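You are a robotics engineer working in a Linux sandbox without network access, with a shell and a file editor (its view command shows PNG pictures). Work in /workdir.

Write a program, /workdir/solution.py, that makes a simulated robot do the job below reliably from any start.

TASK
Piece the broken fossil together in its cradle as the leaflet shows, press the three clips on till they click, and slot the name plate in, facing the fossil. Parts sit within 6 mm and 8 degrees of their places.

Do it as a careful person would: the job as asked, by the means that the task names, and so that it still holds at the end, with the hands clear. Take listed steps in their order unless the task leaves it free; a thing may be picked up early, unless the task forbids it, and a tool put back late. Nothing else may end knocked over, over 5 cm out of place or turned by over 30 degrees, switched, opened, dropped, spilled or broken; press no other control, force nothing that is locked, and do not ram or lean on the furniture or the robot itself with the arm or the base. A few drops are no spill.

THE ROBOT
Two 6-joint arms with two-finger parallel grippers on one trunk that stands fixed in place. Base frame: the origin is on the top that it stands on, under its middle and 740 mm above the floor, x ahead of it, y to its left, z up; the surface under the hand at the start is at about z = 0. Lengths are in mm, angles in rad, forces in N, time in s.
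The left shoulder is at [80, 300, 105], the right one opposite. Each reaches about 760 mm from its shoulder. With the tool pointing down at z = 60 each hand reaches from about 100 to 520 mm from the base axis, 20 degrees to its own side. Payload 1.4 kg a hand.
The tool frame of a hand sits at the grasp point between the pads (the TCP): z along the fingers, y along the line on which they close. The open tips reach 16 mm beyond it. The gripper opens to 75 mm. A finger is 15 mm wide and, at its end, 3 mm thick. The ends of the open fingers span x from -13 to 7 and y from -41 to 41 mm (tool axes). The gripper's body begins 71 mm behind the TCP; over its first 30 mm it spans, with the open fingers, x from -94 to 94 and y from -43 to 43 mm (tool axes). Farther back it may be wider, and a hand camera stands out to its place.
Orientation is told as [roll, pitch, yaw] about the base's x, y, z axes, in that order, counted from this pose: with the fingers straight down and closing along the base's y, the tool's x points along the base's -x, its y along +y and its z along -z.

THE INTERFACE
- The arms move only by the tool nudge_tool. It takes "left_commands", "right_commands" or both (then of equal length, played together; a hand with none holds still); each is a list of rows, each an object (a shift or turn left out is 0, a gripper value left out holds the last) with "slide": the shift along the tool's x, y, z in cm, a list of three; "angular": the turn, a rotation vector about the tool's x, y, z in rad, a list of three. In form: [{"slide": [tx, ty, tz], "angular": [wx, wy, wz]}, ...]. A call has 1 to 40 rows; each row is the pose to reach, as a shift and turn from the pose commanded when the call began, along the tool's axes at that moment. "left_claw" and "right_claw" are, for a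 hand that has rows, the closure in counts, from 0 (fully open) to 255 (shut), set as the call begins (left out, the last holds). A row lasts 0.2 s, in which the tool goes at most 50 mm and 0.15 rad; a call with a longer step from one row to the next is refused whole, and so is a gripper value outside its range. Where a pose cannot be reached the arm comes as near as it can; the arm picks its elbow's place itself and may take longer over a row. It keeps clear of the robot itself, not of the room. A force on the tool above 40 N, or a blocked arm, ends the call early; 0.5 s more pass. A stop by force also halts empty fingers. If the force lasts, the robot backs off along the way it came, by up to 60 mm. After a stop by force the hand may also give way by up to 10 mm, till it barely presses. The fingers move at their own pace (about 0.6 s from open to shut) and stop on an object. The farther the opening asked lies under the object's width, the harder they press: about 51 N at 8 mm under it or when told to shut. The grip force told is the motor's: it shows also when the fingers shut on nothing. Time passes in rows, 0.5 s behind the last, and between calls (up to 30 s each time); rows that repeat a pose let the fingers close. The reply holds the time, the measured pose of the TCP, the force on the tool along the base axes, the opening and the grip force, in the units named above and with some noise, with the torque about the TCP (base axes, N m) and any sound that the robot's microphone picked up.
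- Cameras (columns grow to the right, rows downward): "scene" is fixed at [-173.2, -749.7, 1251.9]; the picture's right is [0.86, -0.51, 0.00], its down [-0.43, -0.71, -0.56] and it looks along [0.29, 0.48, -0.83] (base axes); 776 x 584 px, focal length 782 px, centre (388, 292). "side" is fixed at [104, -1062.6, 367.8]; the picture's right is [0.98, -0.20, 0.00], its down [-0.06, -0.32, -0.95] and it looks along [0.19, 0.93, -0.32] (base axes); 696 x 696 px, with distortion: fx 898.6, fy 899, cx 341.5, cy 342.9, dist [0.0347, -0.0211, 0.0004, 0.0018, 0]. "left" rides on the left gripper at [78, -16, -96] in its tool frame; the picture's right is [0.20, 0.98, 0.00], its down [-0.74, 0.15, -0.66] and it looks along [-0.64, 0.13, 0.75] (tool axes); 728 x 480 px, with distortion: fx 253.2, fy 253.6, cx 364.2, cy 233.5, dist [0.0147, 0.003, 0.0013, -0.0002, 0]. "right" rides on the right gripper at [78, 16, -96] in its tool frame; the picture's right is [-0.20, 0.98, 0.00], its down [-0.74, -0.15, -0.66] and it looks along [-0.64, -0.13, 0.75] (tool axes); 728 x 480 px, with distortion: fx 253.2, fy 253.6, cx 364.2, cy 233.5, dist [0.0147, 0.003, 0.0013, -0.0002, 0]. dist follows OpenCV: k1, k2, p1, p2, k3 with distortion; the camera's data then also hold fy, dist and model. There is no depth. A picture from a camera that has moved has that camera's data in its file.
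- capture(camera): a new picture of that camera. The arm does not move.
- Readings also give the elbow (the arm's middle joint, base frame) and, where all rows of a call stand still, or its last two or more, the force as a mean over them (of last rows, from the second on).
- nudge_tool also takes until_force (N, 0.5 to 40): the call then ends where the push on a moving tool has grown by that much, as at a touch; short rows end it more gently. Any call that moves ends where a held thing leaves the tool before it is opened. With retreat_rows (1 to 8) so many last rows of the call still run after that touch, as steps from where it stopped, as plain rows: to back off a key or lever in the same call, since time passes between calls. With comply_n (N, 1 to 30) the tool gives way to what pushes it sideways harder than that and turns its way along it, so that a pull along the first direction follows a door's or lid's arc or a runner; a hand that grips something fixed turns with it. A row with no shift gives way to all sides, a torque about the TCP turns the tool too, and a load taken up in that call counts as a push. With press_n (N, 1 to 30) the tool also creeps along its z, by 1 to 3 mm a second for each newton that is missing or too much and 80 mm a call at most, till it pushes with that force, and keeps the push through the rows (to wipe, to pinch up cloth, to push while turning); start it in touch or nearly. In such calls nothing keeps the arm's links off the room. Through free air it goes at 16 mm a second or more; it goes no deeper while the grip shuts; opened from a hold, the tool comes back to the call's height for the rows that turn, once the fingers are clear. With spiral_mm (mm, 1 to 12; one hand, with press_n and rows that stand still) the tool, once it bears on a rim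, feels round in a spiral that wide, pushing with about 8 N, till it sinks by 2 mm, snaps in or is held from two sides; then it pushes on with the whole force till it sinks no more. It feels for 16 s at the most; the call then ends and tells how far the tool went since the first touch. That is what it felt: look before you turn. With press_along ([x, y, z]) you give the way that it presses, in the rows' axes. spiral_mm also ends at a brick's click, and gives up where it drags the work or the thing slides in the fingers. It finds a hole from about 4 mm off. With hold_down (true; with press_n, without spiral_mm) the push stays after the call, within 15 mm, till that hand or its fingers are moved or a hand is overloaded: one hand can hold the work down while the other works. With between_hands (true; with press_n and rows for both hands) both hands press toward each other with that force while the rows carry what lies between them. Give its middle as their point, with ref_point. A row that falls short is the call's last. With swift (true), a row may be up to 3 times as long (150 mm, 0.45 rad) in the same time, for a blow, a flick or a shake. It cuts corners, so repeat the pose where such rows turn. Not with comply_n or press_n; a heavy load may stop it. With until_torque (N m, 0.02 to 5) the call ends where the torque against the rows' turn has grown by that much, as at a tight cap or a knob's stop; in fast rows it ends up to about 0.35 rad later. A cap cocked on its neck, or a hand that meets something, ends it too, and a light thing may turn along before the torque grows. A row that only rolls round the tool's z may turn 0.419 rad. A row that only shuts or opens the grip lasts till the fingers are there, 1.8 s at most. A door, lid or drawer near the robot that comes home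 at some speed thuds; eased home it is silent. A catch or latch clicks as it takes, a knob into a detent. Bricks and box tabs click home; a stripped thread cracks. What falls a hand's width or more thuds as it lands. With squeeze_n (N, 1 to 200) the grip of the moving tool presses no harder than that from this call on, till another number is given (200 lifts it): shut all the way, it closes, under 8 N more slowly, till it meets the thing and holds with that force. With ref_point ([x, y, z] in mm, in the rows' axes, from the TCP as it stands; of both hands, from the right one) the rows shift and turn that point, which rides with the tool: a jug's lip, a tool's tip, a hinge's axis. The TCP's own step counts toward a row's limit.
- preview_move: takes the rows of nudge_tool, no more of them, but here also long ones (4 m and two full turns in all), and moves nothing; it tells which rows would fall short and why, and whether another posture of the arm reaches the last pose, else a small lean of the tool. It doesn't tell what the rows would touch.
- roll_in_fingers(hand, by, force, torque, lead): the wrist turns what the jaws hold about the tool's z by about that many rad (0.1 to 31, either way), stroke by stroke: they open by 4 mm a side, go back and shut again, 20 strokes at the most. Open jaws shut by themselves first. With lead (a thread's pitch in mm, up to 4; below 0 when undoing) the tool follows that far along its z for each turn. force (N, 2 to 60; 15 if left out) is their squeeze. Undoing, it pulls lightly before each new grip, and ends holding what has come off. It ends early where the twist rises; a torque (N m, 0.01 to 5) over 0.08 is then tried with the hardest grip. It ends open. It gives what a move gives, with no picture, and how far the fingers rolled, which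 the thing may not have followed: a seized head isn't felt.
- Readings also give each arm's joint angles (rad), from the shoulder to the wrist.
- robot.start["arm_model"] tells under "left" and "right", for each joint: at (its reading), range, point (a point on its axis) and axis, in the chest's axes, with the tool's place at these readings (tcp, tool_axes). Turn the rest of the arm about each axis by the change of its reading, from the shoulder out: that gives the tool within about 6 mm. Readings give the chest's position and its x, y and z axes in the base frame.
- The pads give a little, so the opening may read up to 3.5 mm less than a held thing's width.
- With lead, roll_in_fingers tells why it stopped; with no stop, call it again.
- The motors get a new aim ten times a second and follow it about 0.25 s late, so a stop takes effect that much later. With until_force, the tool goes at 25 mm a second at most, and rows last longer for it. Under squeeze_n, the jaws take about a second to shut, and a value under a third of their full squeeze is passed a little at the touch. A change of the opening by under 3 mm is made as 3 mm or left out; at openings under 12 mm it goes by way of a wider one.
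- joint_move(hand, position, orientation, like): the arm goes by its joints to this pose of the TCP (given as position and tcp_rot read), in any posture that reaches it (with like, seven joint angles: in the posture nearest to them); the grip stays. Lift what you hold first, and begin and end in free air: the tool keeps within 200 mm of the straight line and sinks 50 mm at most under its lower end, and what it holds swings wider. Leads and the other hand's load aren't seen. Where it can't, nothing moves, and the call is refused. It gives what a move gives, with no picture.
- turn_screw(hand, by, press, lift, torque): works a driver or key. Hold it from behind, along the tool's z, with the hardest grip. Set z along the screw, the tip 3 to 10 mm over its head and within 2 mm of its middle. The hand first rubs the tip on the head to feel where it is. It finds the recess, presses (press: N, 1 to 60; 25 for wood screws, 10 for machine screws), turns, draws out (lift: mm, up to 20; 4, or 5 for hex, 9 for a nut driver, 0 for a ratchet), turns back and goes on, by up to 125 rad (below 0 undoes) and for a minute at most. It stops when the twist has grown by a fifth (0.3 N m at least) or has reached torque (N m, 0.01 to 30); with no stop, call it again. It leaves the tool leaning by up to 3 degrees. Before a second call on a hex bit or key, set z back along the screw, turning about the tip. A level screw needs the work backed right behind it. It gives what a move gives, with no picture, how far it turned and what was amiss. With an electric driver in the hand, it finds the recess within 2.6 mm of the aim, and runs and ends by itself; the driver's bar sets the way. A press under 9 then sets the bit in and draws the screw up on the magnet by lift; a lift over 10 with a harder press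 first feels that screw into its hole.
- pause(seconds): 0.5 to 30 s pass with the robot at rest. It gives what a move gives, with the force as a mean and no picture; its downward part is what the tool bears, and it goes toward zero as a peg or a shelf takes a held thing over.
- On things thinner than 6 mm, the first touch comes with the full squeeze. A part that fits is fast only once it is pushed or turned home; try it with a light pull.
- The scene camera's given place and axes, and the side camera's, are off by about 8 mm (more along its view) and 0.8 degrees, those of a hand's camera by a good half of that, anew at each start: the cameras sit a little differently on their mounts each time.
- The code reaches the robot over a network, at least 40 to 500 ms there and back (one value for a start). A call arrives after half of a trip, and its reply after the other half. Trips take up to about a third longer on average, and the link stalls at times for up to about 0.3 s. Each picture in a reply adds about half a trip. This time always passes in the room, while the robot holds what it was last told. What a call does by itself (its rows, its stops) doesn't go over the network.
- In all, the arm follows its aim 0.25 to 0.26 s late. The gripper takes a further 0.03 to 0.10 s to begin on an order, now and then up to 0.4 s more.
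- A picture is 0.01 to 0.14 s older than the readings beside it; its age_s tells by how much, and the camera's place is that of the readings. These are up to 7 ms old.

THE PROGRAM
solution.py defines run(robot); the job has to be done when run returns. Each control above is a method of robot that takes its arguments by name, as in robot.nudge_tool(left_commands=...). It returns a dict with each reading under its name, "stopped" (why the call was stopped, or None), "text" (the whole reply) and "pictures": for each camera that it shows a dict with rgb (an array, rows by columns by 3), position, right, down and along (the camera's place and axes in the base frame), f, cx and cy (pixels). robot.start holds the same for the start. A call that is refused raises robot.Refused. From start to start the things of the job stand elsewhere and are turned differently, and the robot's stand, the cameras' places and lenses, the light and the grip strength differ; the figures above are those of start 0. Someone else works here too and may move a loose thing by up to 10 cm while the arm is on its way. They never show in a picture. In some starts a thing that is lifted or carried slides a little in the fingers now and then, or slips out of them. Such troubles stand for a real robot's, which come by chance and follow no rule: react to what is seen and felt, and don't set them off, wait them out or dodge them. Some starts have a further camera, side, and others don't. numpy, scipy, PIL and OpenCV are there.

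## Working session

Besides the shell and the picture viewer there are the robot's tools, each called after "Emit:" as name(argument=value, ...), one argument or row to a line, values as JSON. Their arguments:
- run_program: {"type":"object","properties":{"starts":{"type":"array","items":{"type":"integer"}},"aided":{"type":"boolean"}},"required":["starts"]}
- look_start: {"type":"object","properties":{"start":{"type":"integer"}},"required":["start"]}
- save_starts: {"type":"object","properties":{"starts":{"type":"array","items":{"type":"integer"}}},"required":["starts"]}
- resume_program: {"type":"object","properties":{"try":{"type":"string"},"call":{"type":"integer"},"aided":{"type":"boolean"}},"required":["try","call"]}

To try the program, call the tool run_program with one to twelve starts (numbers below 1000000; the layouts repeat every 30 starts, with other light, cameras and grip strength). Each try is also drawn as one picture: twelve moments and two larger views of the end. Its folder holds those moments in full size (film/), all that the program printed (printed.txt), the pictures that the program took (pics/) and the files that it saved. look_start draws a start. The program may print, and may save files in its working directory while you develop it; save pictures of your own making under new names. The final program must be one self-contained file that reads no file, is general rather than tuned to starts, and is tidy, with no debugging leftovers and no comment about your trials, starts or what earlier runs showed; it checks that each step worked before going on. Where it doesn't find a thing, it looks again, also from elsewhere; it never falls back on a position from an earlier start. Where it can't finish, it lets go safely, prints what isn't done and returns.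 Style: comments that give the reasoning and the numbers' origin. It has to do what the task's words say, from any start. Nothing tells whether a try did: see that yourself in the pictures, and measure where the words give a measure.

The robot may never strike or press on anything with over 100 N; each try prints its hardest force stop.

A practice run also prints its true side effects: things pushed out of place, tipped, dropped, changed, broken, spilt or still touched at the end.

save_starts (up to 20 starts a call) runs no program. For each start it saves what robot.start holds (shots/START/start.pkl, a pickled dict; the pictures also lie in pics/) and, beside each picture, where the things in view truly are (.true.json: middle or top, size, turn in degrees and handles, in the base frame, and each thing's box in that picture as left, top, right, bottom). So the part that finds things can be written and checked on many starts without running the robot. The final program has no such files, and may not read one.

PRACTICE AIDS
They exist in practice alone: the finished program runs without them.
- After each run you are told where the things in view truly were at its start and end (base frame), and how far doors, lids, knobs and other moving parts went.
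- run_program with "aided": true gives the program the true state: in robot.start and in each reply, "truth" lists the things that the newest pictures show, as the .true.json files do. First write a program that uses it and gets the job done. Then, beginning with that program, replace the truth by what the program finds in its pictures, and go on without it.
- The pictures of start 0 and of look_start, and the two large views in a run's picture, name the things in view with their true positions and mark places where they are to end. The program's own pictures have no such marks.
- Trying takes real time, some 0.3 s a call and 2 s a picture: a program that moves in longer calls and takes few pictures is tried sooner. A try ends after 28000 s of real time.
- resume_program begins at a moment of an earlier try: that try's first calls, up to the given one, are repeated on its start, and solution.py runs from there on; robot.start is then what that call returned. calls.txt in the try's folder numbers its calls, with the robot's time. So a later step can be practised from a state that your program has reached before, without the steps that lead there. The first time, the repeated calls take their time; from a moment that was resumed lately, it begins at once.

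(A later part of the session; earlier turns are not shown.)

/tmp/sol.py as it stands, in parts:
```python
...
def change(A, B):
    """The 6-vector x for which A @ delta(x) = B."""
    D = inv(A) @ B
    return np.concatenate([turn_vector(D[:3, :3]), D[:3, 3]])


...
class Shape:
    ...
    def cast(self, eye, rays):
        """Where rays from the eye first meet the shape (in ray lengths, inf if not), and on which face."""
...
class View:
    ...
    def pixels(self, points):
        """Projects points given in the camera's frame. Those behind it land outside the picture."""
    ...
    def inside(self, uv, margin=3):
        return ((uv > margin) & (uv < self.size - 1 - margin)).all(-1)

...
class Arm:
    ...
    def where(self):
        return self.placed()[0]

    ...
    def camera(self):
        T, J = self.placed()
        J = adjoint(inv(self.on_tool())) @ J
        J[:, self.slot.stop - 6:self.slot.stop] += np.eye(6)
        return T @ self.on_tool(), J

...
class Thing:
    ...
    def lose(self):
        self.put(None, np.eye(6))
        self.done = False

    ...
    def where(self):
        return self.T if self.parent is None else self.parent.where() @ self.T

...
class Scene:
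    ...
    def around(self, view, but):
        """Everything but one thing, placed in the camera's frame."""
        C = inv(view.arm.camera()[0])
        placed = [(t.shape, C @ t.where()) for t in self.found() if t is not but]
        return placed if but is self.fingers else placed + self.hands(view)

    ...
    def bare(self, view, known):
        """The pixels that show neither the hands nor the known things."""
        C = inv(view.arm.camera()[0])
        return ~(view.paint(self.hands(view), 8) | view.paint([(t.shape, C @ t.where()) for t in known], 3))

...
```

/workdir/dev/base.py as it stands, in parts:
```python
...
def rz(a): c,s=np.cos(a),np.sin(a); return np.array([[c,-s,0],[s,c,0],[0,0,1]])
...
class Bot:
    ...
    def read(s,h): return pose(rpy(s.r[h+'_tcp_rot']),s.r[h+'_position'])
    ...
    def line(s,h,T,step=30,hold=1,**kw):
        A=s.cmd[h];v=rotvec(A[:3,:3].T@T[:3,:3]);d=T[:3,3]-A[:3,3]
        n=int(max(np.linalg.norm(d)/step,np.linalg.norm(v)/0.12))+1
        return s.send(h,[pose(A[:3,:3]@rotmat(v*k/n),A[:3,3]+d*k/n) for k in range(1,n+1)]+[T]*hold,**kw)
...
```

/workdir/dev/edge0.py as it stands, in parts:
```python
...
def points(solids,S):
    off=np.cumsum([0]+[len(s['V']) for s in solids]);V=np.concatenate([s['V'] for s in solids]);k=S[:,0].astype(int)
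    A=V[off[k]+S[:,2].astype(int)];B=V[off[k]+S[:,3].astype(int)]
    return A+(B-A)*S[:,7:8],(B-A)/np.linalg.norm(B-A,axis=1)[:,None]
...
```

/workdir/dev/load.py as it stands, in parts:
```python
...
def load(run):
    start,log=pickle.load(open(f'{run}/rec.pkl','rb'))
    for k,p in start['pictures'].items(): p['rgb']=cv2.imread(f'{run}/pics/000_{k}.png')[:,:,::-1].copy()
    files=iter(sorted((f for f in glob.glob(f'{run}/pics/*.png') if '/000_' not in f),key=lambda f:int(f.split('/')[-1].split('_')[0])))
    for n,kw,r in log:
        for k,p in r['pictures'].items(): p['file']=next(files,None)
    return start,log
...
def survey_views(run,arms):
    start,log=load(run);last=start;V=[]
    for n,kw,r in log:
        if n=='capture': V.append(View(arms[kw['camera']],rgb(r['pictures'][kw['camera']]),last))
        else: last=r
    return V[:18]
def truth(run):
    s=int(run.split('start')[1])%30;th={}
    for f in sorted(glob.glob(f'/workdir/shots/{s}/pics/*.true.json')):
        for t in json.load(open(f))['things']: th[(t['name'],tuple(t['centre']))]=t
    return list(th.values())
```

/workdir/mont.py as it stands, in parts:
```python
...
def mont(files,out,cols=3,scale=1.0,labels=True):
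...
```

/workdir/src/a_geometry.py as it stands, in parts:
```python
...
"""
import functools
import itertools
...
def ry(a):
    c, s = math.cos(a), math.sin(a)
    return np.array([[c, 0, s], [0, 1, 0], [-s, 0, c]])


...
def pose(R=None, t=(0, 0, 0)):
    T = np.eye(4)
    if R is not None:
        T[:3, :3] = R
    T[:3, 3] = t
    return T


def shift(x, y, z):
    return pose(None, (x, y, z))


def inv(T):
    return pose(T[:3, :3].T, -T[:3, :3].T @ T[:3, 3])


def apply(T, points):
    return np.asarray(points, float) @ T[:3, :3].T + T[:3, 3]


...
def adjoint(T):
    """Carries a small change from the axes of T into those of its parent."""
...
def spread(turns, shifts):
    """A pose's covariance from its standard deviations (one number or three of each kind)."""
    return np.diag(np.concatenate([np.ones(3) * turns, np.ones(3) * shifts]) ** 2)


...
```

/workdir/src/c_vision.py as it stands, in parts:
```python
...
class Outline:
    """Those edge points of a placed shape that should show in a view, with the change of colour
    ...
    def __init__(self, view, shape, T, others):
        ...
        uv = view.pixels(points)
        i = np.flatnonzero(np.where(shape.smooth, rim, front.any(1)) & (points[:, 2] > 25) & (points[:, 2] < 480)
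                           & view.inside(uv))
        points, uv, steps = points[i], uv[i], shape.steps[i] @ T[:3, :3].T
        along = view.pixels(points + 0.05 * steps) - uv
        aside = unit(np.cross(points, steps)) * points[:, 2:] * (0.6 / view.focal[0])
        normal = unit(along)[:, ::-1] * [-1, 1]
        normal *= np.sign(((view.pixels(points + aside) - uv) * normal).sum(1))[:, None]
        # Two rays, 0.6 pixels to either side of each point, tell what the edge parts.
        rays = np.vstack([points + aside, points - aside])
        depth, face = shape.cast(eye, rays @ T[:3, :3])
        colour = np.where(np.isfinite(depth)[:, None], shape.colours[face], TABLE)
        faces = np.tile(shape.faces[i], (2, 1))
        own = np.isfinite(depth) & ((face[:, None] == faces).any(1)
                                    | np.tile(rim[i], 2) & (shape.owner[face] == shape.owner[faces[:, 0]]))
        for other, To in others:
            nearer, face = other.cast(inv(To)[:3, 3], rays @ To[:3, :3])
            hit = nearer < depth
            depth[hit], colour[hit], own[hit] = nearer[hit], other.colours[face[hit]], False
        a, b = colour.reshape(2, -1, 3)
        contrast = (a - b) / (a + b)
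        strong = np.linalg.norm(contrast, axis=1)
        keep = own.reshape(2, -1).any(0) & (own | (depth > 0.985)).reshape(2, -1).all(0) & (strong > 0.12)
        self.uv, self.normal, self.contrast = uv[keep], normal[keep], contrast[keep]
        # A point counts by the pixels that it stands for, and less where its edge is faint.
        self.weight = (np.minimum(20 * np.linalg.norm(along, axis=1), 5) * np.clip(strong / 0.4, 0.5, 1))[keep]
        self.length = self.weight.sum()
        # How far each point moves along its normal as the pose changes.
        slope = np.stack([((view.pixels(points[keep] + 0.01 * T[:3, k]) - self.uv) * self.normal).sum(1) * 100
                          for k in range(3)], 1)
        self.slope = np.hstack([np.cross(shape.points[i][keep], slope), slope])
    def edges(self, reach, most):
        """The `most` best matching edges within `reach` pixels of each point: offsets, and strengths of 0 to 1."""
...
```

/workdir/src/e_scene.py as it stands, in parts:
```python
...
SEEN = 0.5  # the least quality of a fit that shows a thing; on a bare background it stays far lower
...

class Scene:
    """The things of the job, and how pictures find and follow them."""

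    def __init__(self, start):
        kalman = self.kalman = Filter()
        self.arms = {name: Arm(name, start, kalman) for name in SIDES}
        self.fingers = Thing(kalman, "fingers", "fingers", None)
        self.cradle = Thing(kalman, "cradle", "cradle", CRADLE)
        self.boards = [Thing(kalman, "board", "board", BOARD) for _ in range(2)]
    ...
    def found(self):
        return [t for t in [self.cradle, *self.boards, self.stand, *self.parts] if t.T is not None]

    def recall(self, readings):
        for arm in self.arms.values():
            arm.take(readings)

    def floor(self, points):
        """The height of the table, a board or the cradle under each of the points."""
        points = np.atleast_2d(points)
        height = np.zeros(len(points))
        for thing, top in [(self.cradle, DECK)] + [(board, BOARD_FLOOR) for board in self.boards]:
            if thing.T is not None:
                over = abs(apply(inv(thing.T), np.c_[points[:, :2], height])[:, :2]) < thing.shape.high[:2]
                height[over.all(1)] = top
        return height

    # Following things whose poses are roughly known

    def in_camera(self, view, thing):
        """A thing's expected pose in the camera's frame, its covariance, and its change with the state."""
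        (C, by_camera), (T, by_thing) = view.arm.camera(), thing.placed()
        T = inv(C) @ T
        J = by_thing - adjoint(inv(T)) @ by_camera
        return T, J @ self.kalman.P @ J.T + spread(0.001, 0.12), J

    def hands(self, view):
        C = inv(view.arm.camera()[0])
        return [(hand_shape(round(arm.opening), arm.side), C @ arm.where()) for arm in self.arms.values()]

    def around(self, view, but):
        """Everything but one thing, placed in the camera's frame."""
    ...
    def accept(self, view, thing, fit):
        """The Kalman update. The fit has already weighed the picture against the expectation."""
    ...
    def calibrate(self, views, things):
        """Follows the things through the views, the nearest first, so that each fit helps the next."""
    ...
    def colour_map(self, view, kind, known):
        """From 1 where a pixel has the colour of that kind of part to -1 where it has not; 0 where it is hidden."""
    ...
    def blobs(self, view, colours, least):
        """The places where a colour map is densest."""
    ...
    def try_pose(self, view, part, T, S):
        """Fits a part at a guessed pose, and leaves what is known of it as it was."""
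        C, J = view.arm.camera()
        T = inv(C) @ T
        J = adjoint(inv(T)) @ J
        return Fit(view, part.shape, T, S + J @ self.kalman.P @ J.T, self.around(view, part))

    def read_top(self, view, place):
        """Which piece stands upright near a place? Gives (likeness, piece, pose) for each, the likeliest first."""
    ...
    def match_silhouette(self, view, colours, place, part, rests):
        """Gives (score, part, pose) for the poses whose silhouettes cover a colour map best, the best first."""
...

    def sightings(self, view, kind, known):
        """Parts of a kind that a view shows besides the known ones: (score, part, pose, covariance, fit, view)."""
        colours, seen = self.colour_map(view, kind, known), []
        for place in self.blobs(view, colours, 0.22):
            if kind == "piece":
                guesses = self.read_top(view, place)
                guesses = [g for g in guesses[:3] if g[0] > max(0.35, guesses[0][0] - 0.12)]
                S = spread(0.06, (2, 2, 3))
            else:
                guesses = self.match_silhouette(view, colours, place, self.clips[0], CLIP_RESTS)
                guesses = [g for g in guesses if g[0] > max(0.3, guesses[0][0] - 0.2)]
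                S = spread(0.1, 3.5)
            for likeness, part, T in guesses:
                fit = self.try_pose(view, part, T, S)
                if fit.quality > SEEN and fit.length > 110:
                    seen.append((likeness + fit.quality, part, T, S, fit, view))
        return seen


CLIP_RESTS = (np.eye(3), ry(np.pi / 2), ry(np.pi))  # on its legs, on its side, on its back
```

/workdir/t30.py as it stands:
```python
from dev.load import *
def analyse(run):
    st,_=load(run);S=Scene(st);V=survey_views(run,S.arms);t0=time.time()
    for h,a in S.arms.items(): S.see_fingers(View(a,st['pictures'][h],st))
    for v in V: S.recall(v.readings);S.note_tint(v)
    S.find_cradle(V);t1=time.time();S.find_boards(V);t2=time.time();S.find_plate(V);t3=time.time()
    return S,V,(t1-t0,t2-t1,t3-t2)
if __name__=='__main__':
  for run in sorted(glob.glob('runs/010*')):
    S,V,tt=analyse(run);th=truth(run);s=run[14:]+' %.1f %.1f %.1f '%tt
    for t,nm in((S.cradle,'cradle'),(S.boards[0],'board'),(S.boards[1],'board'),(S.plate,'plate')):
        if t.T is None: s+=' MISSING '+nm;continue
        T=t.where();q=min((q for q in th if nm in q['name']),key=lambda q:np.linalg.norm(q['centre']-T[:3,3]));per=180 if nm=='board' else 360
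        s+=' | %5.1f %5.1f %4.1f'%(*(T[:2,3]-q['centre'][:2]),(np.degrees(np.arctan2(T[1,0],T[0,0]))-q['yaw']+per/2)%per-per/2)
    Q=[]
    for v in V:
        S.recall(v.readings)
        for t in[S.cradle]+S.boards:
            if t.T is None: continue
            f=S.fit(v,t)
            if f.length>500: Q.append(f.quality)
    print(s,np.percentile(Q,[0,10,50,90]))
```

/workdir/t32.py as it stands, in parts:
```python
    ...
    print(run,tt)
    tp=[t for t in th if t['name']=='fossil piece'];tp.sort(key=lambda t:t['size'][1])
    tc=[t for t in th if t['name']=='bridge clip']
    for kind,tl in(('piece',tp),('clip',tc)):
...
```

```bash
cd /workdir && python - <<'E'
s=open('src/e_scene.py').read()
a=s.index("    def floor(self, points):");b=s.index("    # Following things")
s=s[:a]+'''    def floor(self, points):
        """The height of the table, a board, its rim or the cradle under each of the points."""
        flat = np.atleast_2d(points) * [1, 1, 0]
        height = np.zeros(len(flat))
        for thing, top in [(self.cradle, DECK)] + [(board, BOARD_FLOOR) for board in self.boards]:
            if thing.T is not None:
                beyond = (abs(apply(inv(thing.T), flat)) - thing.shape.high)[:, :2].max(1)
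                height[beyond < 0] = top + 3
                height[beyond < -5] = top
        return height

    def resting(self, part, T, yaw, sideways):
        """Sets a pose down on what lies under it. Gives the pose and its covariance: on level ground only
        yaw and sideways shift are in doubt, on a rim also tilt and height."""
        corners = apply(T, part.shape.corners)
        lowest = corners[:, 2].min()
        feet = corners[corners[:, 2] < lowest + 5]
        heights = self.floor(np.vstack([feet + (x, y, 0) for x in (-2, 2) for y in (-2, 2)]))
        level = np.ptp(heights) == 0
        turned = adjoint(pose(T[:3, :3].T))
        S = spread((0.004, 0.004, yaw), (sideways, sideways, 0.25)) if level else spread(max(yaw, 0.1), max(sideways, 4))
        return shift(0, 0, (heights.min() + heights.max()) / 2 - lowest) @ T, turned @ S @ turned.T

'''+s[b:]
a=s.index("    def sightings(")
s=s[:a]+'''    def sightings(self, view, kind, known):
        """The parts of a kind that a view may show besides the known things."""
        colours, seen = self.colour_map(view, kind, known), []
        for place in self.blobs(view, colours, 0.22):
            if kind == "piece":
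                guesses = [g for g in self.read_top(view, place) if g[1] not in known]
                guesses = [g for g in guesses[:4] if g[0] > max(0.3, guesses[0][0] - 0.17)]
            else:
                guesses = [g for g in self.match_silhouette(view, colours, place, self.clips[0], CLIP_RESTS) if g[0] > 0.25]
            for likeness, part, T in guesses:
                T, S = self.resting(part, T, 0.08, 2.5)
                fit = self.try_pose(view, part, T, S)
                if fit.quality > SEEN and fit.length > 110:
                    middle = apply(view.arm.camera()[0] @ fit.T, part.shape.centre)
                    seen.append(Sighting(likeness + 2 * fit.quality - 1.2, part, middle, T, S, fit, view))
        return seen

    def search(self, views, parts):
        """Finds parts of one kind anew. All sightings of one spot vote on which part is there."""
        for part in parts:
            part.lose()
        known, spots = [t for t in self.found() if t.kind != "board"], []
        for view in views:
            self.recall(view.readings)
            for new in self.sightings(view, parts[0].kind, known):
                spot = next((s for s in spots if np.linalg.norm(s[0].middle - new.middle) < 20), None)
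                spots.append([new]) if spot is None else spot.append(new)
        votes = np.zeros((len(spots), len(parts)))
        for (i, spot), (j, part) in itertools.product(enumerate(spots), enumerate(parts)):
            scores = [max(s.score, 0) ** 2 for s in spot if s.part.shape is part.shape]
            votes[i, j] = math.sqrt(sum(scores))
        for i, j in zip(*linear_sum_assignment(-votes)):
            if votes[i, j] > 0.2:
                best = max((s for s in spots[i] if s.part.shape is parts[j].shape), key=lambda s: s.score)
                self.recall(best.view.readings)
                parts[j].put(best.T, best.S)
                self.accept(best.view, parts[j], best.fit)
                self.calibrate([v for v in views if v is not best.view], [parts[j]])
        self.votes = votes, [s[0].middle for s in spots]
'''
s=s.replace("class Scene:",'''CLIP_RESTS = (np.eye(3), ry(np.pi / 2))  # on its legs, on its side
Sighting = collections.namedtuple("Sighting", "score part middle T S fit view")


class Scene:''').replace("things\n\n\nCLIP_RESTS","things\nCLIP_RESTS")
open('src/e_scene.py','w').write(s)
s=open('src/a_geometry.py').read()
s=s.replace("import functools","import collections\nimport functools")
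open('src/a_geometry.py','w').write(s)
E
cat > t33.py <<'E'
from t30 import *
def report(S,th):
    tp=[t for t in th if t['name']=='fossil piece'];tp.sort(key=lambda t:t['size'][1])
    tc=[t for t in th if t['name']=='bridge clip']
    o=''
    for p,t in zip(S.pieces,tp):
        if p.T is None: o+=' MISSING%s'%t['centre'];continue
        W=p.where();e=p.middle()-t['centre'];dy=(np.degrees(np.arctan2(W[1,0],W[0,0]))-t['yaw']+180)%360-180
        o+=' %s(%.0f,%.0f,%.0f|%.0f,%.0f)'%('WRONG' if np.linalg.norm(e)>22 or abs(dy)>8 else '',*e,dy,np.degrees(np.arccos(W[2,2]))-t['tilt'])
    o+='\n   '
    for t in tc:
        c=[c for c in S.clips if c.T is not None and np.linalg.norm(c.middle()-t['centre'])<30]
        if not c: o+=' MISSING%s'%t['centre'];continue
        W=c[0].where();o+=' (%.0f,%.0f,%.0f|%.0f/%d)'%(*(c[0].middle()-t['centre']),np.degrees(np.arccos(W[2,2])),t['tilt'])
    return o+' nclips %d'%sum(c.T is not None for c in S.clips)
if __name__=='__main__':
  for run in sorted(glob.glob('runs/010*'))[int(sys.argv[1])::2]:
    S,V,tt=analyse(run);th=truth(run);t0=time.time()
    S.search(V,S.pieces);v=S.votes[0];mg=[np.sort(r)[-1]-np.sort(r)[-2] for r in v];t1=time.time()
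    S.search(V,S.clips)
    print(run,'%.1f %.1f'%(t1-t0,time.time()-t1),'plate',S.plate.T is not None,'top',v.max(1),'margin',np.array(mg),'clips',S.votes[0][:,0],'\n  ',report(S,th),flush=True)
E
export OMP_NUM_THREADS=1 OPENBLAS_NUM_THREADS=1; (python t33.py 0 > /tmp/o0 2>&1 & sleep 1; python t33.py 1 > /tmp/o1 2>&1; wait); cat /tmp/o0 /tmp/o1
```

```text
runs/010_start1 8.3 3.1 plate True top [1.86 1.57 1.52 2.17 1.57 0.6  1.04 1.64 1.18 0.99] margin [1.08 1.17 1.1  1.02 1.45 0.6  1.04 1.64 1.18 0.99] clips [2.71 1.56 1.01] 
    (-12,0,-0|1,0) (-10,1,-1|0,0) (-13,2,-1|-0,0) (-13,1,-1|-0,0) (-10,1,-1|0,0) (-12,0,-1|-1,0) (-11,1,-3|-0,-1) (-10,1,-1|0,0) (-13,2,-1|-0,0)
    (-11,1,0|94/90) (-10,1,1|6/7) (-11,1,4|89/90) nclips 3
runs/010_start12 8.2 2.7 plate True top [1.7  1.7  1.37 1.   1.47 1.13 1.54 1.83 1.55] margin [1.35 1.26 1.37 1.   0.54 0.78 1.18 1.64 1.55] clips [3.19 1.01 0.6  1.42] 
    (-9,5,-0|1,0) (2,2,-0|1,0) (-10,7,-1|1,0) (-8,4,-1|1,0) (3,5,-1|1,0) (-11,4,-1|1,1) (-8,7,-1|1,0) (3,4,-1|1,0) (-10,6,-1|1,0)
    (5,2,1|7/7) (7,5,2|7/7) (6,8,-1|90/90) nclips 3
runs/010_start19 7.0 2.4 plate True top [1.55 1.17 1.28 0.75] margin [1.03 1.17 1.28 0.75] clips [1.64 1.81 0.91] 
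    MISSING[339.0, 111.0, 20.0] MISSING[230.0, -420.0, 20.0] MISSING[401.0, 238.0, 20.0] (0,-1,-1|-0,0) MISSING[412.0, -406.0, 20.0] MISSING[253.0, 210.0, 20.0] (1,-1,-1|-0,0) (1,-2,-1|0,0) (1,1,-1|-0,0)
    (1,-2,2|7/7) (1,-2,-1|90/90) (1,-1,-1|90/90) nclips 3
runs/010_start24 8.2 3.4 plate True top [1.11 0.71 0.72 0.6  0.39 1.29] margin [1.11 0.71 0.72 0.6  0.39 1.29] clips [1.9  1.6  2.22 0.25] 
    MISSING[325.0, 109.0, 20.0] MISSING[482.0, -560.0, 11.0] (-10,5,2|1,2) (-7,4,3|2,3) MISSING[411.0, -378.0, 20.0] (-8,7,-1|1,0) (-7,6,-1|1,0) (3,5,-1|1,0) (-8,6,-1|1,0)
    (5,6,-1|90/90) (-0,8,-11|7/7) (2,5,-1|90/90) nclips 3
runs/010_start3 7.8 0.7 plate True top [0.89 1.36 0.44 1.43 0.82] margin [0.62 1.36 0.44 1.43 0.82] clips [0.44] 
    MISSING[305.0, 93.0, 20.0] (-10,-3,-0|-1,0) (-4,-5,-1|-1,0) MISSING[237.0, 206.0, 20.0] MISSING[388.0, -389.0, 20.0] MISSING[229.0, 137.0, 20.0] (-6,-4,-1|-1,0) (-11,-4,-1|-1,0) (-5,-3,-1|-1,0)
    MISSING[217.0, -526.0, 15.0] MISSING[227.0, -608.0, 6.0] (-13,-5,-1|90/90) nclips 1
runs/010_start7 8.5 1.5 plate True top [1.97 1.47 1.5  1.6  0.89 0.57 0.69 0.65 1.29] margin [1.66 1.07 1.29 0.99 0.32 0.57 0.69 0.65 1.29] clips [1.62 1.28] 
    MISSING[275.0, 252.0, 20.0] (-5,-1,-0|-1,0) (3,-3,1|-1,1) (1,-2,-0|-1,3) (-3,-3,-1|-0,0) (4,-1,-0|-0,1) (3,-4,-3|-1,1) (-4,-2,-1|-1,0) (3,-2,-1|-1,0)
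    MISSING[230.0, -515.0, 21.0] (-6,-3,-1|90/90) (-5,-4,-1|7/7) nclips 2
runs/010_start10 8.6 1.7 plate True top [1.27 1.75 1.13 1.28 1.3  0.97 0.4  1.34 0.54] margin [0.71 1.34 1.13 0.75 0.9  0.47 0.4  1.34 0.54] clips [0.59 1.12] 
    (-1,2,-0|-0,0) (-3,2,-1|-0,0) (-1,2,-0|-1,0) (-2,2,1|0,2) MISSING[404.0, -371.0, 20.0] (-1,1,-1|-0,0) (-1,1,-2|-0,0) (-2,2,-1|-0,0) (-1,2,-1|0,0)
    MISSING[232.0, -527.0, 21.0] (-3,1,-0|0/0) (-4,1,1|85/90) nclips 2
runs/010_start15 10.1 1.9 plate True top [1.93 1.69 1.96 0.85 1.3  1.07 0.31 1.04 1.15] margin [0.96 1.35 1.76 0.85 1.3  1.07 0.31 1.04 1.15] clips [0.91 1.6  1.38] 
    (-7,5,-0|1,0) (0,4,-1|1,0) (-8,7,-1|0,0) (-5,5,0|2,0) (0,5,-2|2,1) (-8,5,-1|1,0) (-8,6,-1|1,0) (0,5,-1|1,0) (-7,6,-1|1,0)
    (2,3,0|7/7) (2,4,1|86/90) (3,6,1|7/7) nclips 3
runs/010_start22 8.0 3.1 plate True top [0.81 0.85 1.03 0.25 1.46 1.11 1.11] margin [0.81 0.85 1.03 0.25 1.46 1.11 1.11] clips [2.1  2.09 2.18 0.35] 
    MISSING[411.0, 379.0, 11.0] (-14,3,-1|-1,0) (-7,2,-1|-1,0) (-8,2,-1|-0,0) (-15,1,-1|-1,0) MISSING[208.0, 377.0, 11.0] (-6,1,-2|-1,1) (-14,1,-1|-0,0) (-6,1,-1|-1,0)
    (-15,2,-1|90/90) (-15,2,-1|90/90) (-14,-1,-2|7/7) nclips 3
runs/010_start27 8.1 2.4 plate True top [0.5  1.57 0.78 0.31 0.55 0.32] margin [0.22 0.74 0.78 0.31 0.55 0.32] clips [1.98 1.87] 
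    (-12,2,-0|-0,0) MISSING[393.0, -543.0, 20.0] (-14,2,3|1,2) MISSING[248.0, 62.0, 20.0] MISSING[246.0, -453.0, 20.0] (-13,3,-1|-0,3) (-12,2,-1|-0,1) (-8,-1,-3|-0,2) (-11,2,-3|0,1)
    (-9,2,-0|0/0) (-10,1,-1|90/90) MISSING[195.0, -591.0, 6.0] nclips 2
runs/010_start4 8.3 2.6 plate True top [1.62 0.91 1.81 1.28 2.07 1.61 0.92 0.8 ] margin [1.26 0.41 1.59 0.95 2.07 0.82 0.92 0.8 ] clips [2.58 1.63 0.78] 
    (11,-3,-0|-2,0) MISSING[332.0, -264.0, 20.0] (16,-6,-1|-1,0) (12,-2,-1|-1,0) (1,-8,-1|-1,0) (14,-2,-1|-1,0) (12,-6,-1|-1,0) (0,-6,-1|-1,0) (15,-4,-1|-2,0)
    (-3,-4,-1|7/7) (1,-2,-1|90/90) (1,-10,-4|6/7) nclips 3
runs/010_start8 8.8 2.5 plate True top [1.77 1.72 0.96 0.69 1.43 1.81 0.85 1.17] margin [1.77 1.72 0.96 0.16 0.73 1.81 0.22 1.17] clips [1.87 2.25 1.27] 
    MISSING[135.0, 130.0, 16.0] (-15,-3,-0|-1,0) (-8,-2,-1|-1,0) (-9,-1,-1|-0,0) (-14,-5,-1|-1,0) (-6,0,1|-2,1) (-9,-1,-1|-1,2) (-15,-4,-1|-1,0) (-9,-1,-1|-1,0)
    (-16,-3,-1|97/90) (-15,-5,-2|7/7) (-15,-4,-1|90/90) nclips 3
```

```bash
cd /workdir && cat > t34.py <<'E'
from t30 import *
import os
def cached(run):
    f='/tmp/S_'+run.split('/')[-1]+'.pkl'
    if not os.path.exists(f):
        S,V,tt=analyse(run)
        pickle.dump((S.kalman.P,{h:a.errors for h,a in S.arms.items()},[(t.T,S.boards.index(t.parent) if t.parent else None) for t in (S.cradle,*S.boards,S.stand,S.plate)],S.tints),open(f,'wb'))
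    st,_=load(run);S=Scene(st);V=survey_views(run,S.arms)
    S.recall(V[-1].readings)
    S.kalman.P,E,Ts,S.tints=pickle.load(open(f,'rb'))
    for h,a in S.arms.items(): a.errors=E[h]
    for t,(T,p) in zip((S.cradle,*S.boards,S.stand,S.plate),Ts): t.T=T;t.parent=None if p is None else S.boards[p]
    return S,V
def true_poses(S,th):
    """true poses carried into the filter's frame by the nearest board"""
    out={}
    tb=[t for t in th if 'board' in t['name']]
    tp=[t for t in th if t['name']=='fossil piece'];tp.sort(key=lambda t:t['size'][1])
    for k,t in enumerate(tp+[t for t in th if t['name']=='bridge clip']):
        b=min(tb,key=lambda b:np.linalg.norm(np.subtract(b['centre'],t['centre'])));B=min(S.boards,key=lambda B:np.linalg.norm(B.T[:3,3]-b['centre']))
        Tb=min((pose(rz(np.radians(b['yaw']+a)),b['centre'][:2]+[0]) for a in(0,180)),key=lambda T:np.linalg.norm(T[:3,0]-B.T[:3,0]))
        sh=PIECES[k] if k<9 else CLIP
        R=rz(np.radians(t['yaw']))@ry(np.pi/2 if t['tilt']>60 else 0)
        out[k]=B.T@inv(Tb)@pose(R,np.array(t['centre'])-R@sh.centre-[0,0,0.6*(k<9)])
    return out
if __name__=='__main__':
  for s in sys.argv[1:]:
    run='runs/010_start'+s;S,V=cached(run);th=truth(run);TP=true_poses(S,th);known=[t for t in S.found() if t.kind!='board']
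    rows={k:[] for k in range(9)};ims=[]
    for i,v in enumerate(V):
        S.recall(v.readings);col=S.colour_map(v,'piece',known);bl=S.blobs(v,col,0.22);C=v.arm.camera()[0]
        for k in range(9):
            c=apply(TP[k],PIECES[k].centre);uv=v.pixels(apply(inv(C),c));eye=C[:3,3]
            if not v.inside(uv,15) or not S.bare(v,[])[int(uv[1]),int(uv[0])] or np.linalg.norm(c-eye)>1.8*(eye[2]-22): continue
            b=[p for p in bl if np.linalg.norm(p-c)<18]
            g=S.read_top(v,b[0] if b else c+[0,0,2]);r=[x[1] for x in g].index(S.pieces[k])
            T,Sg=S.resting(S.pieces[k],TP[k],0.08,2.5);f=S.try_pose(v,S.pieces[k],T,Sg)
            rows[k].append('v%d%s r%d %.2f%s/%.2f'%(i,'' if b else 'NB',r,g[r][0],'' if np.linalg.norm(change(g[r][2],TP[k])*[20,20,20,1,1,0])<7 else '!',f.quality))
            u,w=uv.astype(int);im=np.pad(v.rgb,((40,40),(40,40),(0,0)))[w:w+80,u:u+80,::-1].copy();im=cv2.resize(im,None,fx=1.6,fy=1.6,interpolation=cv2.INTER_CUBIC)
            cv2.putText(im,'%d v%d %.2f/%.2f'%(k,i,g[r][0],f.quality),(1,10),0,0.38,(0,0,255) if b else (255,0,0),1);ims.append(im)
    print(run)
    for k in range(9): print('  ',k,' | '.join(rows[k]))
    mont(ims,'v/a%s.png'%s,12)
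E
export OMP_NUM_THREADS=1 OPENBLAS_NUM_THREADS=1; python t34.py 19 24 3 27; python -c "
import cv2,numpy as np
cv2.imwrite('v/a.png',np.vstack([cv2.imread('v/a%s.png'%s) for s in (19,24,3,27)]))"
```

```text
runs/010_start19
   0 v0 r1 0.51!/0.46 | v1 r2 0.36!/0.43 | v2 r0 0.52/0.42 | v3NB r0 0.48/0.42 | v5NB r0 0.58/0.40 | v9 r2 0.31!/0.45
   1 v15NB r0 0.64/0.45 | v16NB r0 0.46/0.40 | v17 r1 0.40!/0.46
   2 v0 r2 0.36!/0.58 | v2NB r0 0.66/0.53 | v3NB r0 0.64/0.42 | v4NB r0 0.65/0.56 | v5NB r1 0.45/0.49
   3 v1 r0 0.68/0.50 | v2NB r0 0.59/0.42 | v3 r0 0.68/0.66 | v4NB r1 0.52/0.70
   4 v13NB r0 0.70/0.49 | v14 r0 0.58/0.45 | v15 r0 0.69/0.46
   5 v2 r2 0.33/0.47 | v3NB r0 0.69/0.41 | v4 r0 0.70/0.46 | v5 r5 0.25!/0.43 | v7 r5 0.22!/0.48 | v8 r6 0.20!/0.43
   6 v0NB r0 0.59/0.57 | v1 r0 0.63/0.59 | v2 r0 0.61/0.71 | v3 r0 0.65/0.65 | v9NB r0 0.59/0.44
   7 v14NB r0 0.73/0.66 | v15 r0 0.70/0.62
   8 v0 r0 0.74/0.66 | v3 r0 0.74/0.66 | v4 r0 0.76/0.70 | v5NB r0 0.61/0.55 | v8NB r2 0.43/0.52
runs/010_start24
   0 v0 r0 0.59/0.41 | v2 r0 0.58/0.30 | v3 r0 0.60/0.30 | v9 r0 0.41/0.47
   1 v14NB r0 0.54/0.45 | v15NB r0 0.53/0.47
   2 v0 r0 0.69/0.60 | v2NB r1 0.64/0.35 | v3 r0 0.70/0.38 | v4NB r0 0.76/0.34 | v5NB r3 0.39/0.34 | v8NB r5 0.32/0.46
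   3 v1 r0 0.60/0.50 | v2 r0 0.50/0.50 | v3 r0 0.58/0.51 | v4 r0 0.60/0.53 | v5NB r0 0.43/0.57 | v8 r2 0.29!/0.44
   4 v11 r2 0.50!/0.45 | v13 r4 0.29!/0.61
   5 v0 r0 0.65/0.52 | v1 r4 0.33!/0.50 | v2 r0 0.67/0.52 | v3 r0 0.69/0.48 | v4 r0 0.52!/0.50 | v5NB r0 0.47/0.42
   6 v0 r0 0.66/0.46 | v1 r1 0.51/0.45 | v2NB r0 0.69/0.41 | v3 r0 0.67/0.57 | v9NB r4 0.39/0.49
   7 v13NB r0 0.54!/0.55 | v14 r0 0.72/0.65 | v15NB r0 0.69/0.58 | v16 r0 0.64/0.78
   8 v0 r0 0.69/0.53 | v2NB r0 0.58/0.39 | v3 r0 0.65/0.57 | v4 r0 0.66/0.65 | v5NB r1 0.57/0.47 | v7NB r2 0.55/0.50 | v8 r6 0.29!/0.47 | v9 r8 0.36!/0.71
runs/010_start3
   0 v0 r3 0.48/0.34 | v2 r1 0.41!/0.37 | v3 r1 0.41/0.29 | v9 r1 0.40!/0.51
   1 v14NB r0 0.47!/0.62 | v15 r0 0.53/0.62 | v16NB r0 0.67/0.52
   2 v0NB r0 0.63/0.44 | v1 r0 0.66/0.42 | v2NB r0 0.69/0.39 | v3NB r0 0.70/0.44 | v5 r2 0.29/0.44
   3 v2 r0 0.35!/0.47 | v3NB r0 0.50/0.36 | v4NB r0 0.51/0.37 | v5 r0 0.38!/0.45 | v7 r1 0.31!/0.58 | v8 r2 0.31!/0.59
   4 v13NB r0 0.60/0.54
   5 v1 r3 0.31/0.42 | v2 r2 0.35/0.38 | v3 r0 0.56/0.45 | v4 r0 0.49/0.44 | v5NB r6 0.30!/0.38
   6 v0NB r0 0.62/0.51 | v1 r0 0.68/0.42 | v2 r4 0.44!/0.50 | v9 r0 0.55/0.71
   7 v13NB r0 0.48/0.54 | v14 r0 0.71/0.77 | v15NB r0 0.71/0.58
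   8 v0 r0 0.78/0.59 | v2 r0 0.68/0.48 | v3 r0 0.72/0.59 | v4 r0 0.74/0.65 | v5NB r2 0.52/0.40 | v7NB r0 0.58/0.34 | v8NB r0 0.59/0.44 | v9NB r0 0.58/0.69
runs/010_start27
   0 v0 r0 0.59/0.55 | v1NB r0 0.60/0.39 | v9 r1 0.44/0.39 | v10NB r0 0.56/0.58
   1 v14 r0 0.62/0.40 | v15 r0 0.63/0.42
   2 v0NB r1 0.67/0.49 | v2NB r0 0.80/0.52 | v3NB r0 0.73/0.63
   3 v1 r0 0.60/0.49 | v2 r0 0.49/0.47
   4 v15NB r1 0.59/0.48
   5 v2 r2 0.35/0.58 | v3NB r0 0.73/0.49 | v4NB r0 0.75/0.63 | v5NB r2 0.42/0.44 | v7NB r5 0.31!/0.51 | v8NB r6 0.27/0.45
   6 v0NB r1 0.54/0.55 | v1 r0 0.61/0.61 | v9 r0 0.57/0.55
   7 v14 r6 0.36!/0.63 | v15 r7 0.35!/0.72 | v16 r0 0.50/0.50 | v17 r2 0.36/0.39
   8 v0 r1 0.55/0.70 | v1 r0 0.58/0.56 | v2 r0 0.78/0.63 | v3 r0 0.76/0.67
```

View /workdir/v/a.png

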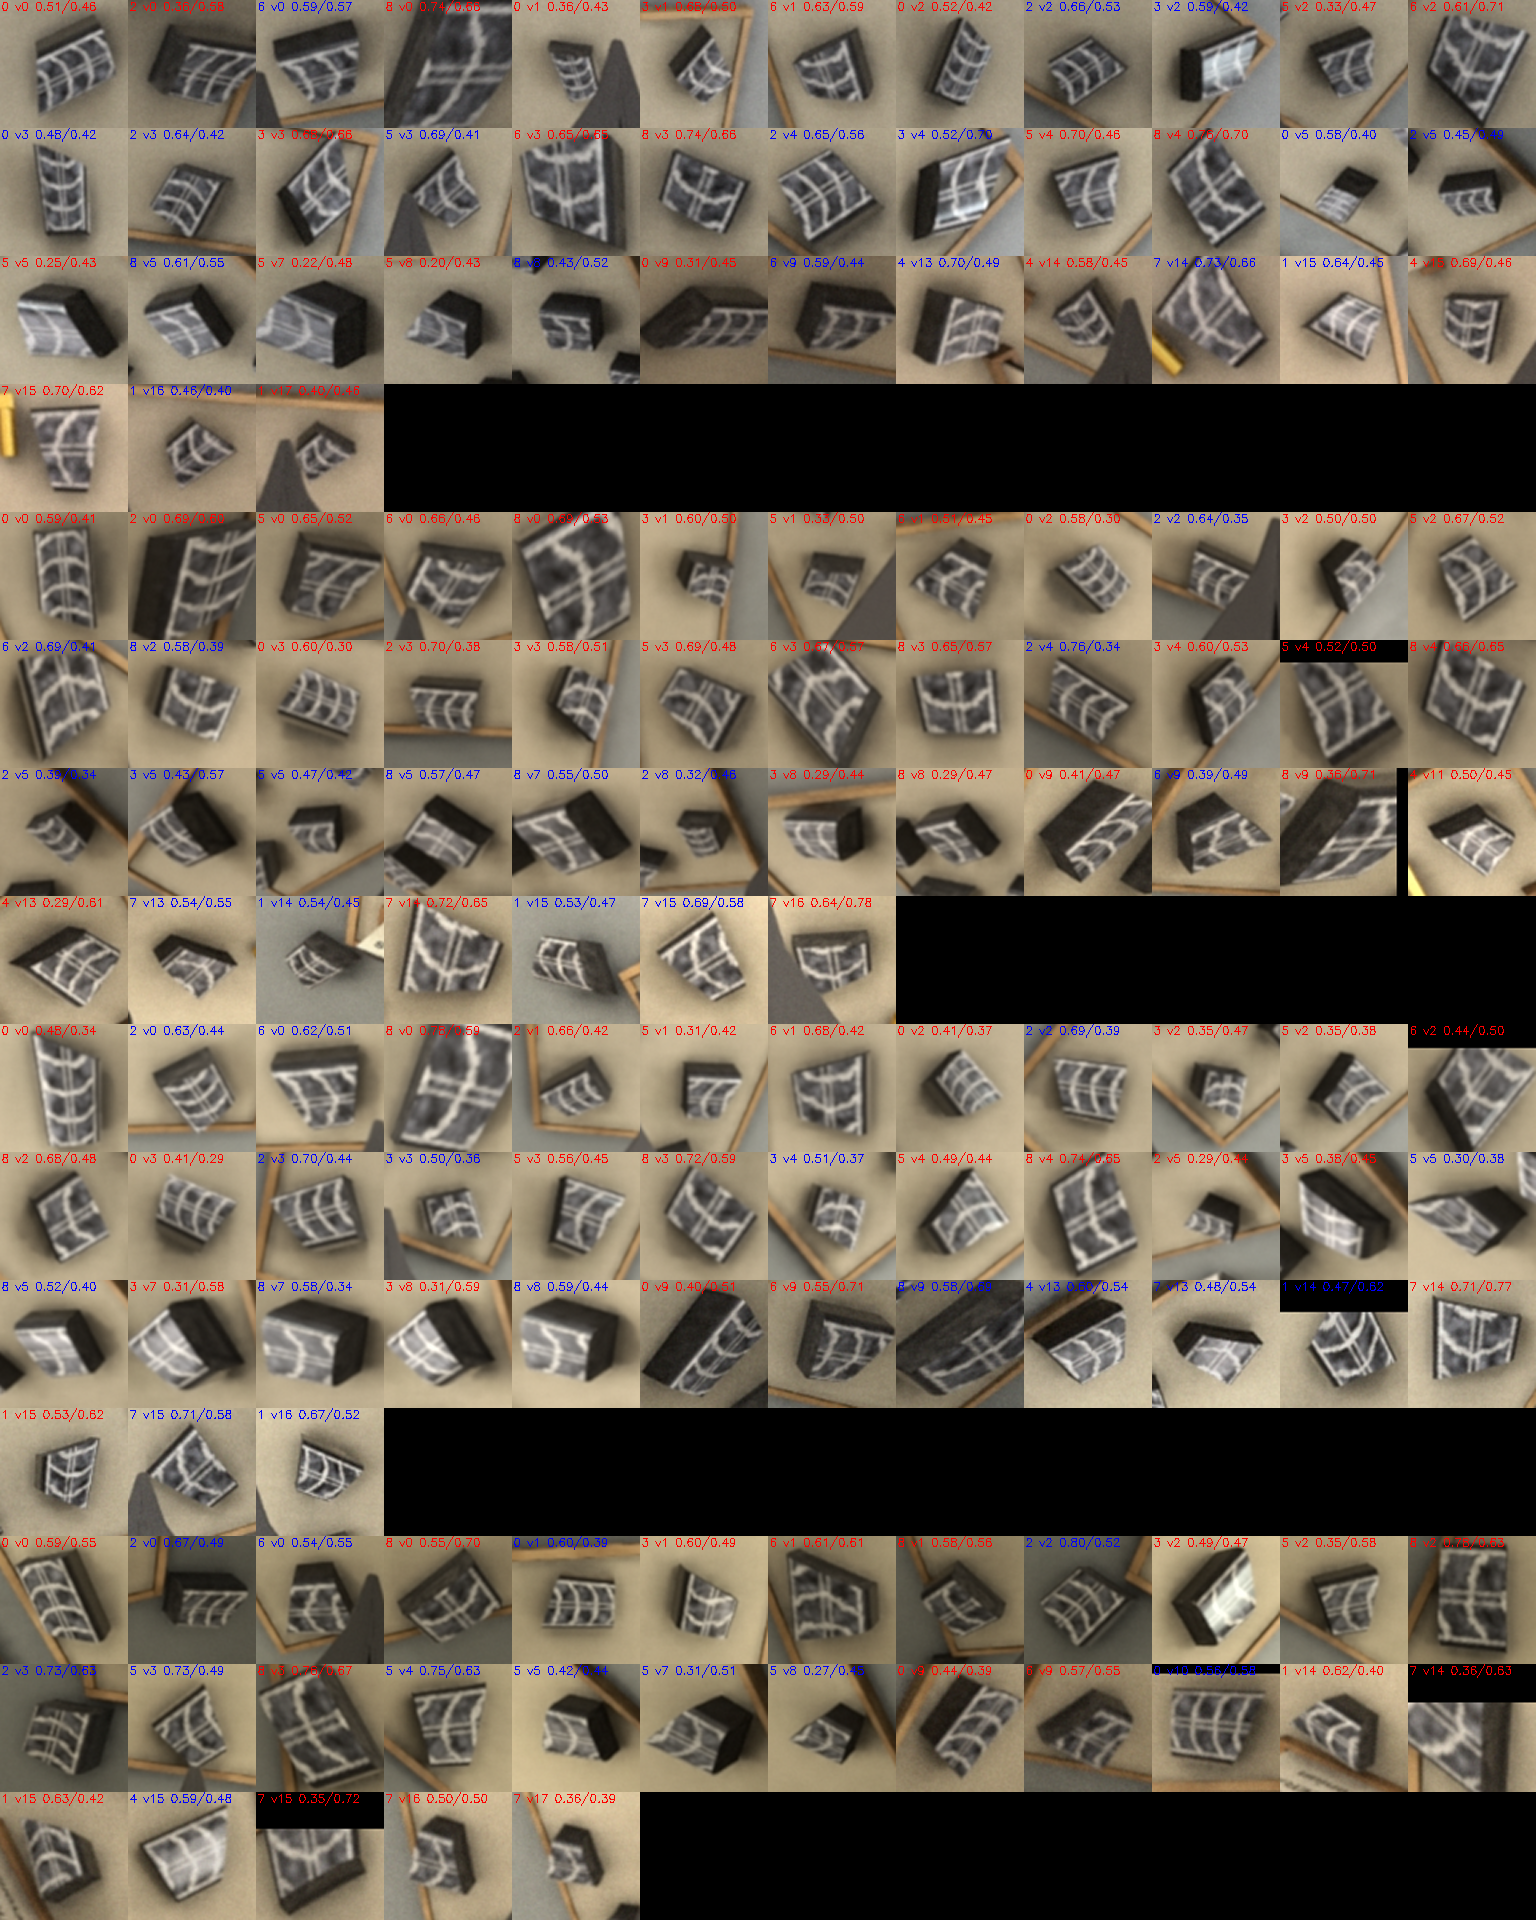

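```bash
cd /workdir && python - <<'E'
s=open('src/c_vision.py').read()
a=s.index("        # Two rays, 0.6 pixels");b=s.index("        contrast = (a - b)")
s=s[:a]+'''        # Rays 0.6 pixels to either side of each point tell what the edge parts. Two more, three times as
        # far out, stand for the lens's blur, which leaves little of a thin line.
        rays = np.vstack([points + k * aside for k in (1, -1, 3.3, -3.3)])
        depth, face = shape.cast(eye, rays @ T[:3, :3])
        colour = np.where(np.isfinite(depth)[:, None], shape.colours[face], TABLE)
        faces = np.tile(shape.faces[i], (4, 1))
        own = np.isfinite(depth) & ((face[:, None] == faces).any(1)
                                    | np.tile(rim[i], 4) & (shape.owner[face] == shape.owner[faces[:, 0]]))
        for other, To in others:
            nearer, face = other.cast(inv(To)[:3, 3], rays @ To[:3, :3])
            hit = nearer < depth
            depth[hit], colour[hit], own[hit] = nearer[hit], other.colours[face[hit]], False
        own, depth = own.reshape(4, -1)[:2], depth.reshape(4, -1)[:2]
        a, b = colour.reshape(2, 2, -1, 3).mean(0)
'''+s[b:]
s=s.replace("keep = own.reshape(2, -1).any(0) & (own | (depth > 0.985)).reshape(2, -1).all(0) & (strong > 0.12)","keep = own.any(0) & (own | (depth > 0.985)).all(0) & (strong > 0.12)")
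open('src/c_vision.py','w').write(s)
E
cat > t35.py <<'E'
from t34 import *
rng=np.random.default_rng(0);ims=[];R={'true':[],'nb':[],'absent':[],'moved':[]}
for s in sys.argv[1:]:
    run='runs/010_start'+s;S,V=cached(run);th=truth(run);TP=true_poses(S,th)
    for i,v in enumerate(V):
        S.recall(v.readings);C=v.arm.camera()[0]
        for k in range(9):
            c=apply(TP[k],PIECES[k].centre);uv=v.pixels(apply(inv(C),c));eye=C[:3,3]
            if not v.inside(uv,25) or not S.bare(v,[])[int(uv[1]),int(uv[0])] or np.linalg.norm(c-eye)>1.5*(eye[2]-22): continue
            def q(k,T):
                T,Sg=S.resting(S.pieces[k],T,0.08,2.5);return S.try_pose(v,S.pieces[k],T,Sg)
            f=q(k,TP[k]);R['true'].append(f.quality)
            R['nb'].append(f.quality-max(q(j,TP[k]).quality for j in(k-2,k-1,k+1,k+2) if 0<=j<9))
            T=TP[k]@pose(rz(rng.uniform(0,6.3)),[*rng.normal(0,60,2),0])
            if min(np.linalg.norm(T[:3,3]-t[:3,3]) for t in TP.values())>50: R['absent'].append(q(k,T).quality)
            R['moved'].append(q(k,TP[k]@pose(rz(rng.uniform(0.5,5.8)),[*rng.normal(0,8,2),0])).quality)
            if len(ims)<60 and (f.quality<0.5):
                o=Outline(v,PIECES[k],f.T,S.around(v,S.pieces[k]));off,stg=o.edges(2.5,2);near=(stg*np.exp(-.5*(off/.8)**2)).max(1)
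                u,w=uv.astype(int);im=np.pad(v.rgb,((40,40),(40,40),(0,0)))[w:w+80,u:u+80,::-1].copy();im=cv2.resize(im,None,fx=3,fy=3,interpolation=cv2.INTER_CUBIC)
                for p,n in zip(o.uv,near): cv2.circle(im,tuple(((p-[u-40,w-40]+.5)*3-.5).round().astype(int)),1,(0,int(255*n),int(255*(1-n))),-1)
                cv2.putText(im,'%d v%d %.2f'%(k,i,f.quality),(1,10),0,0.4,(0,0,255),1);ims.append(im)
for k,r in R.items(): print(k,len(r),np.percentile(r,[0,5,25,50,75,95,100]))
mont(ims[::2][:24],'v/a.png',6)
E
export OMP_NUM_THREADS=1 OPENBLAS_NUM_THREADS=1; python t35.py 19 24 3 27
```

```text
true 119 [0.38 0.47 0.52 0.58 0.64 0.72 0.79]
nb 119 [-0.02  0.06  0.14  0.18  0.22  0.29  0.38]
absent 59 [0.   0.   0.   0.   0.05 0.12 0.22]
moved 119 [0.09 0.12 0.17 0.23 0.28 0.45 0.53]
```

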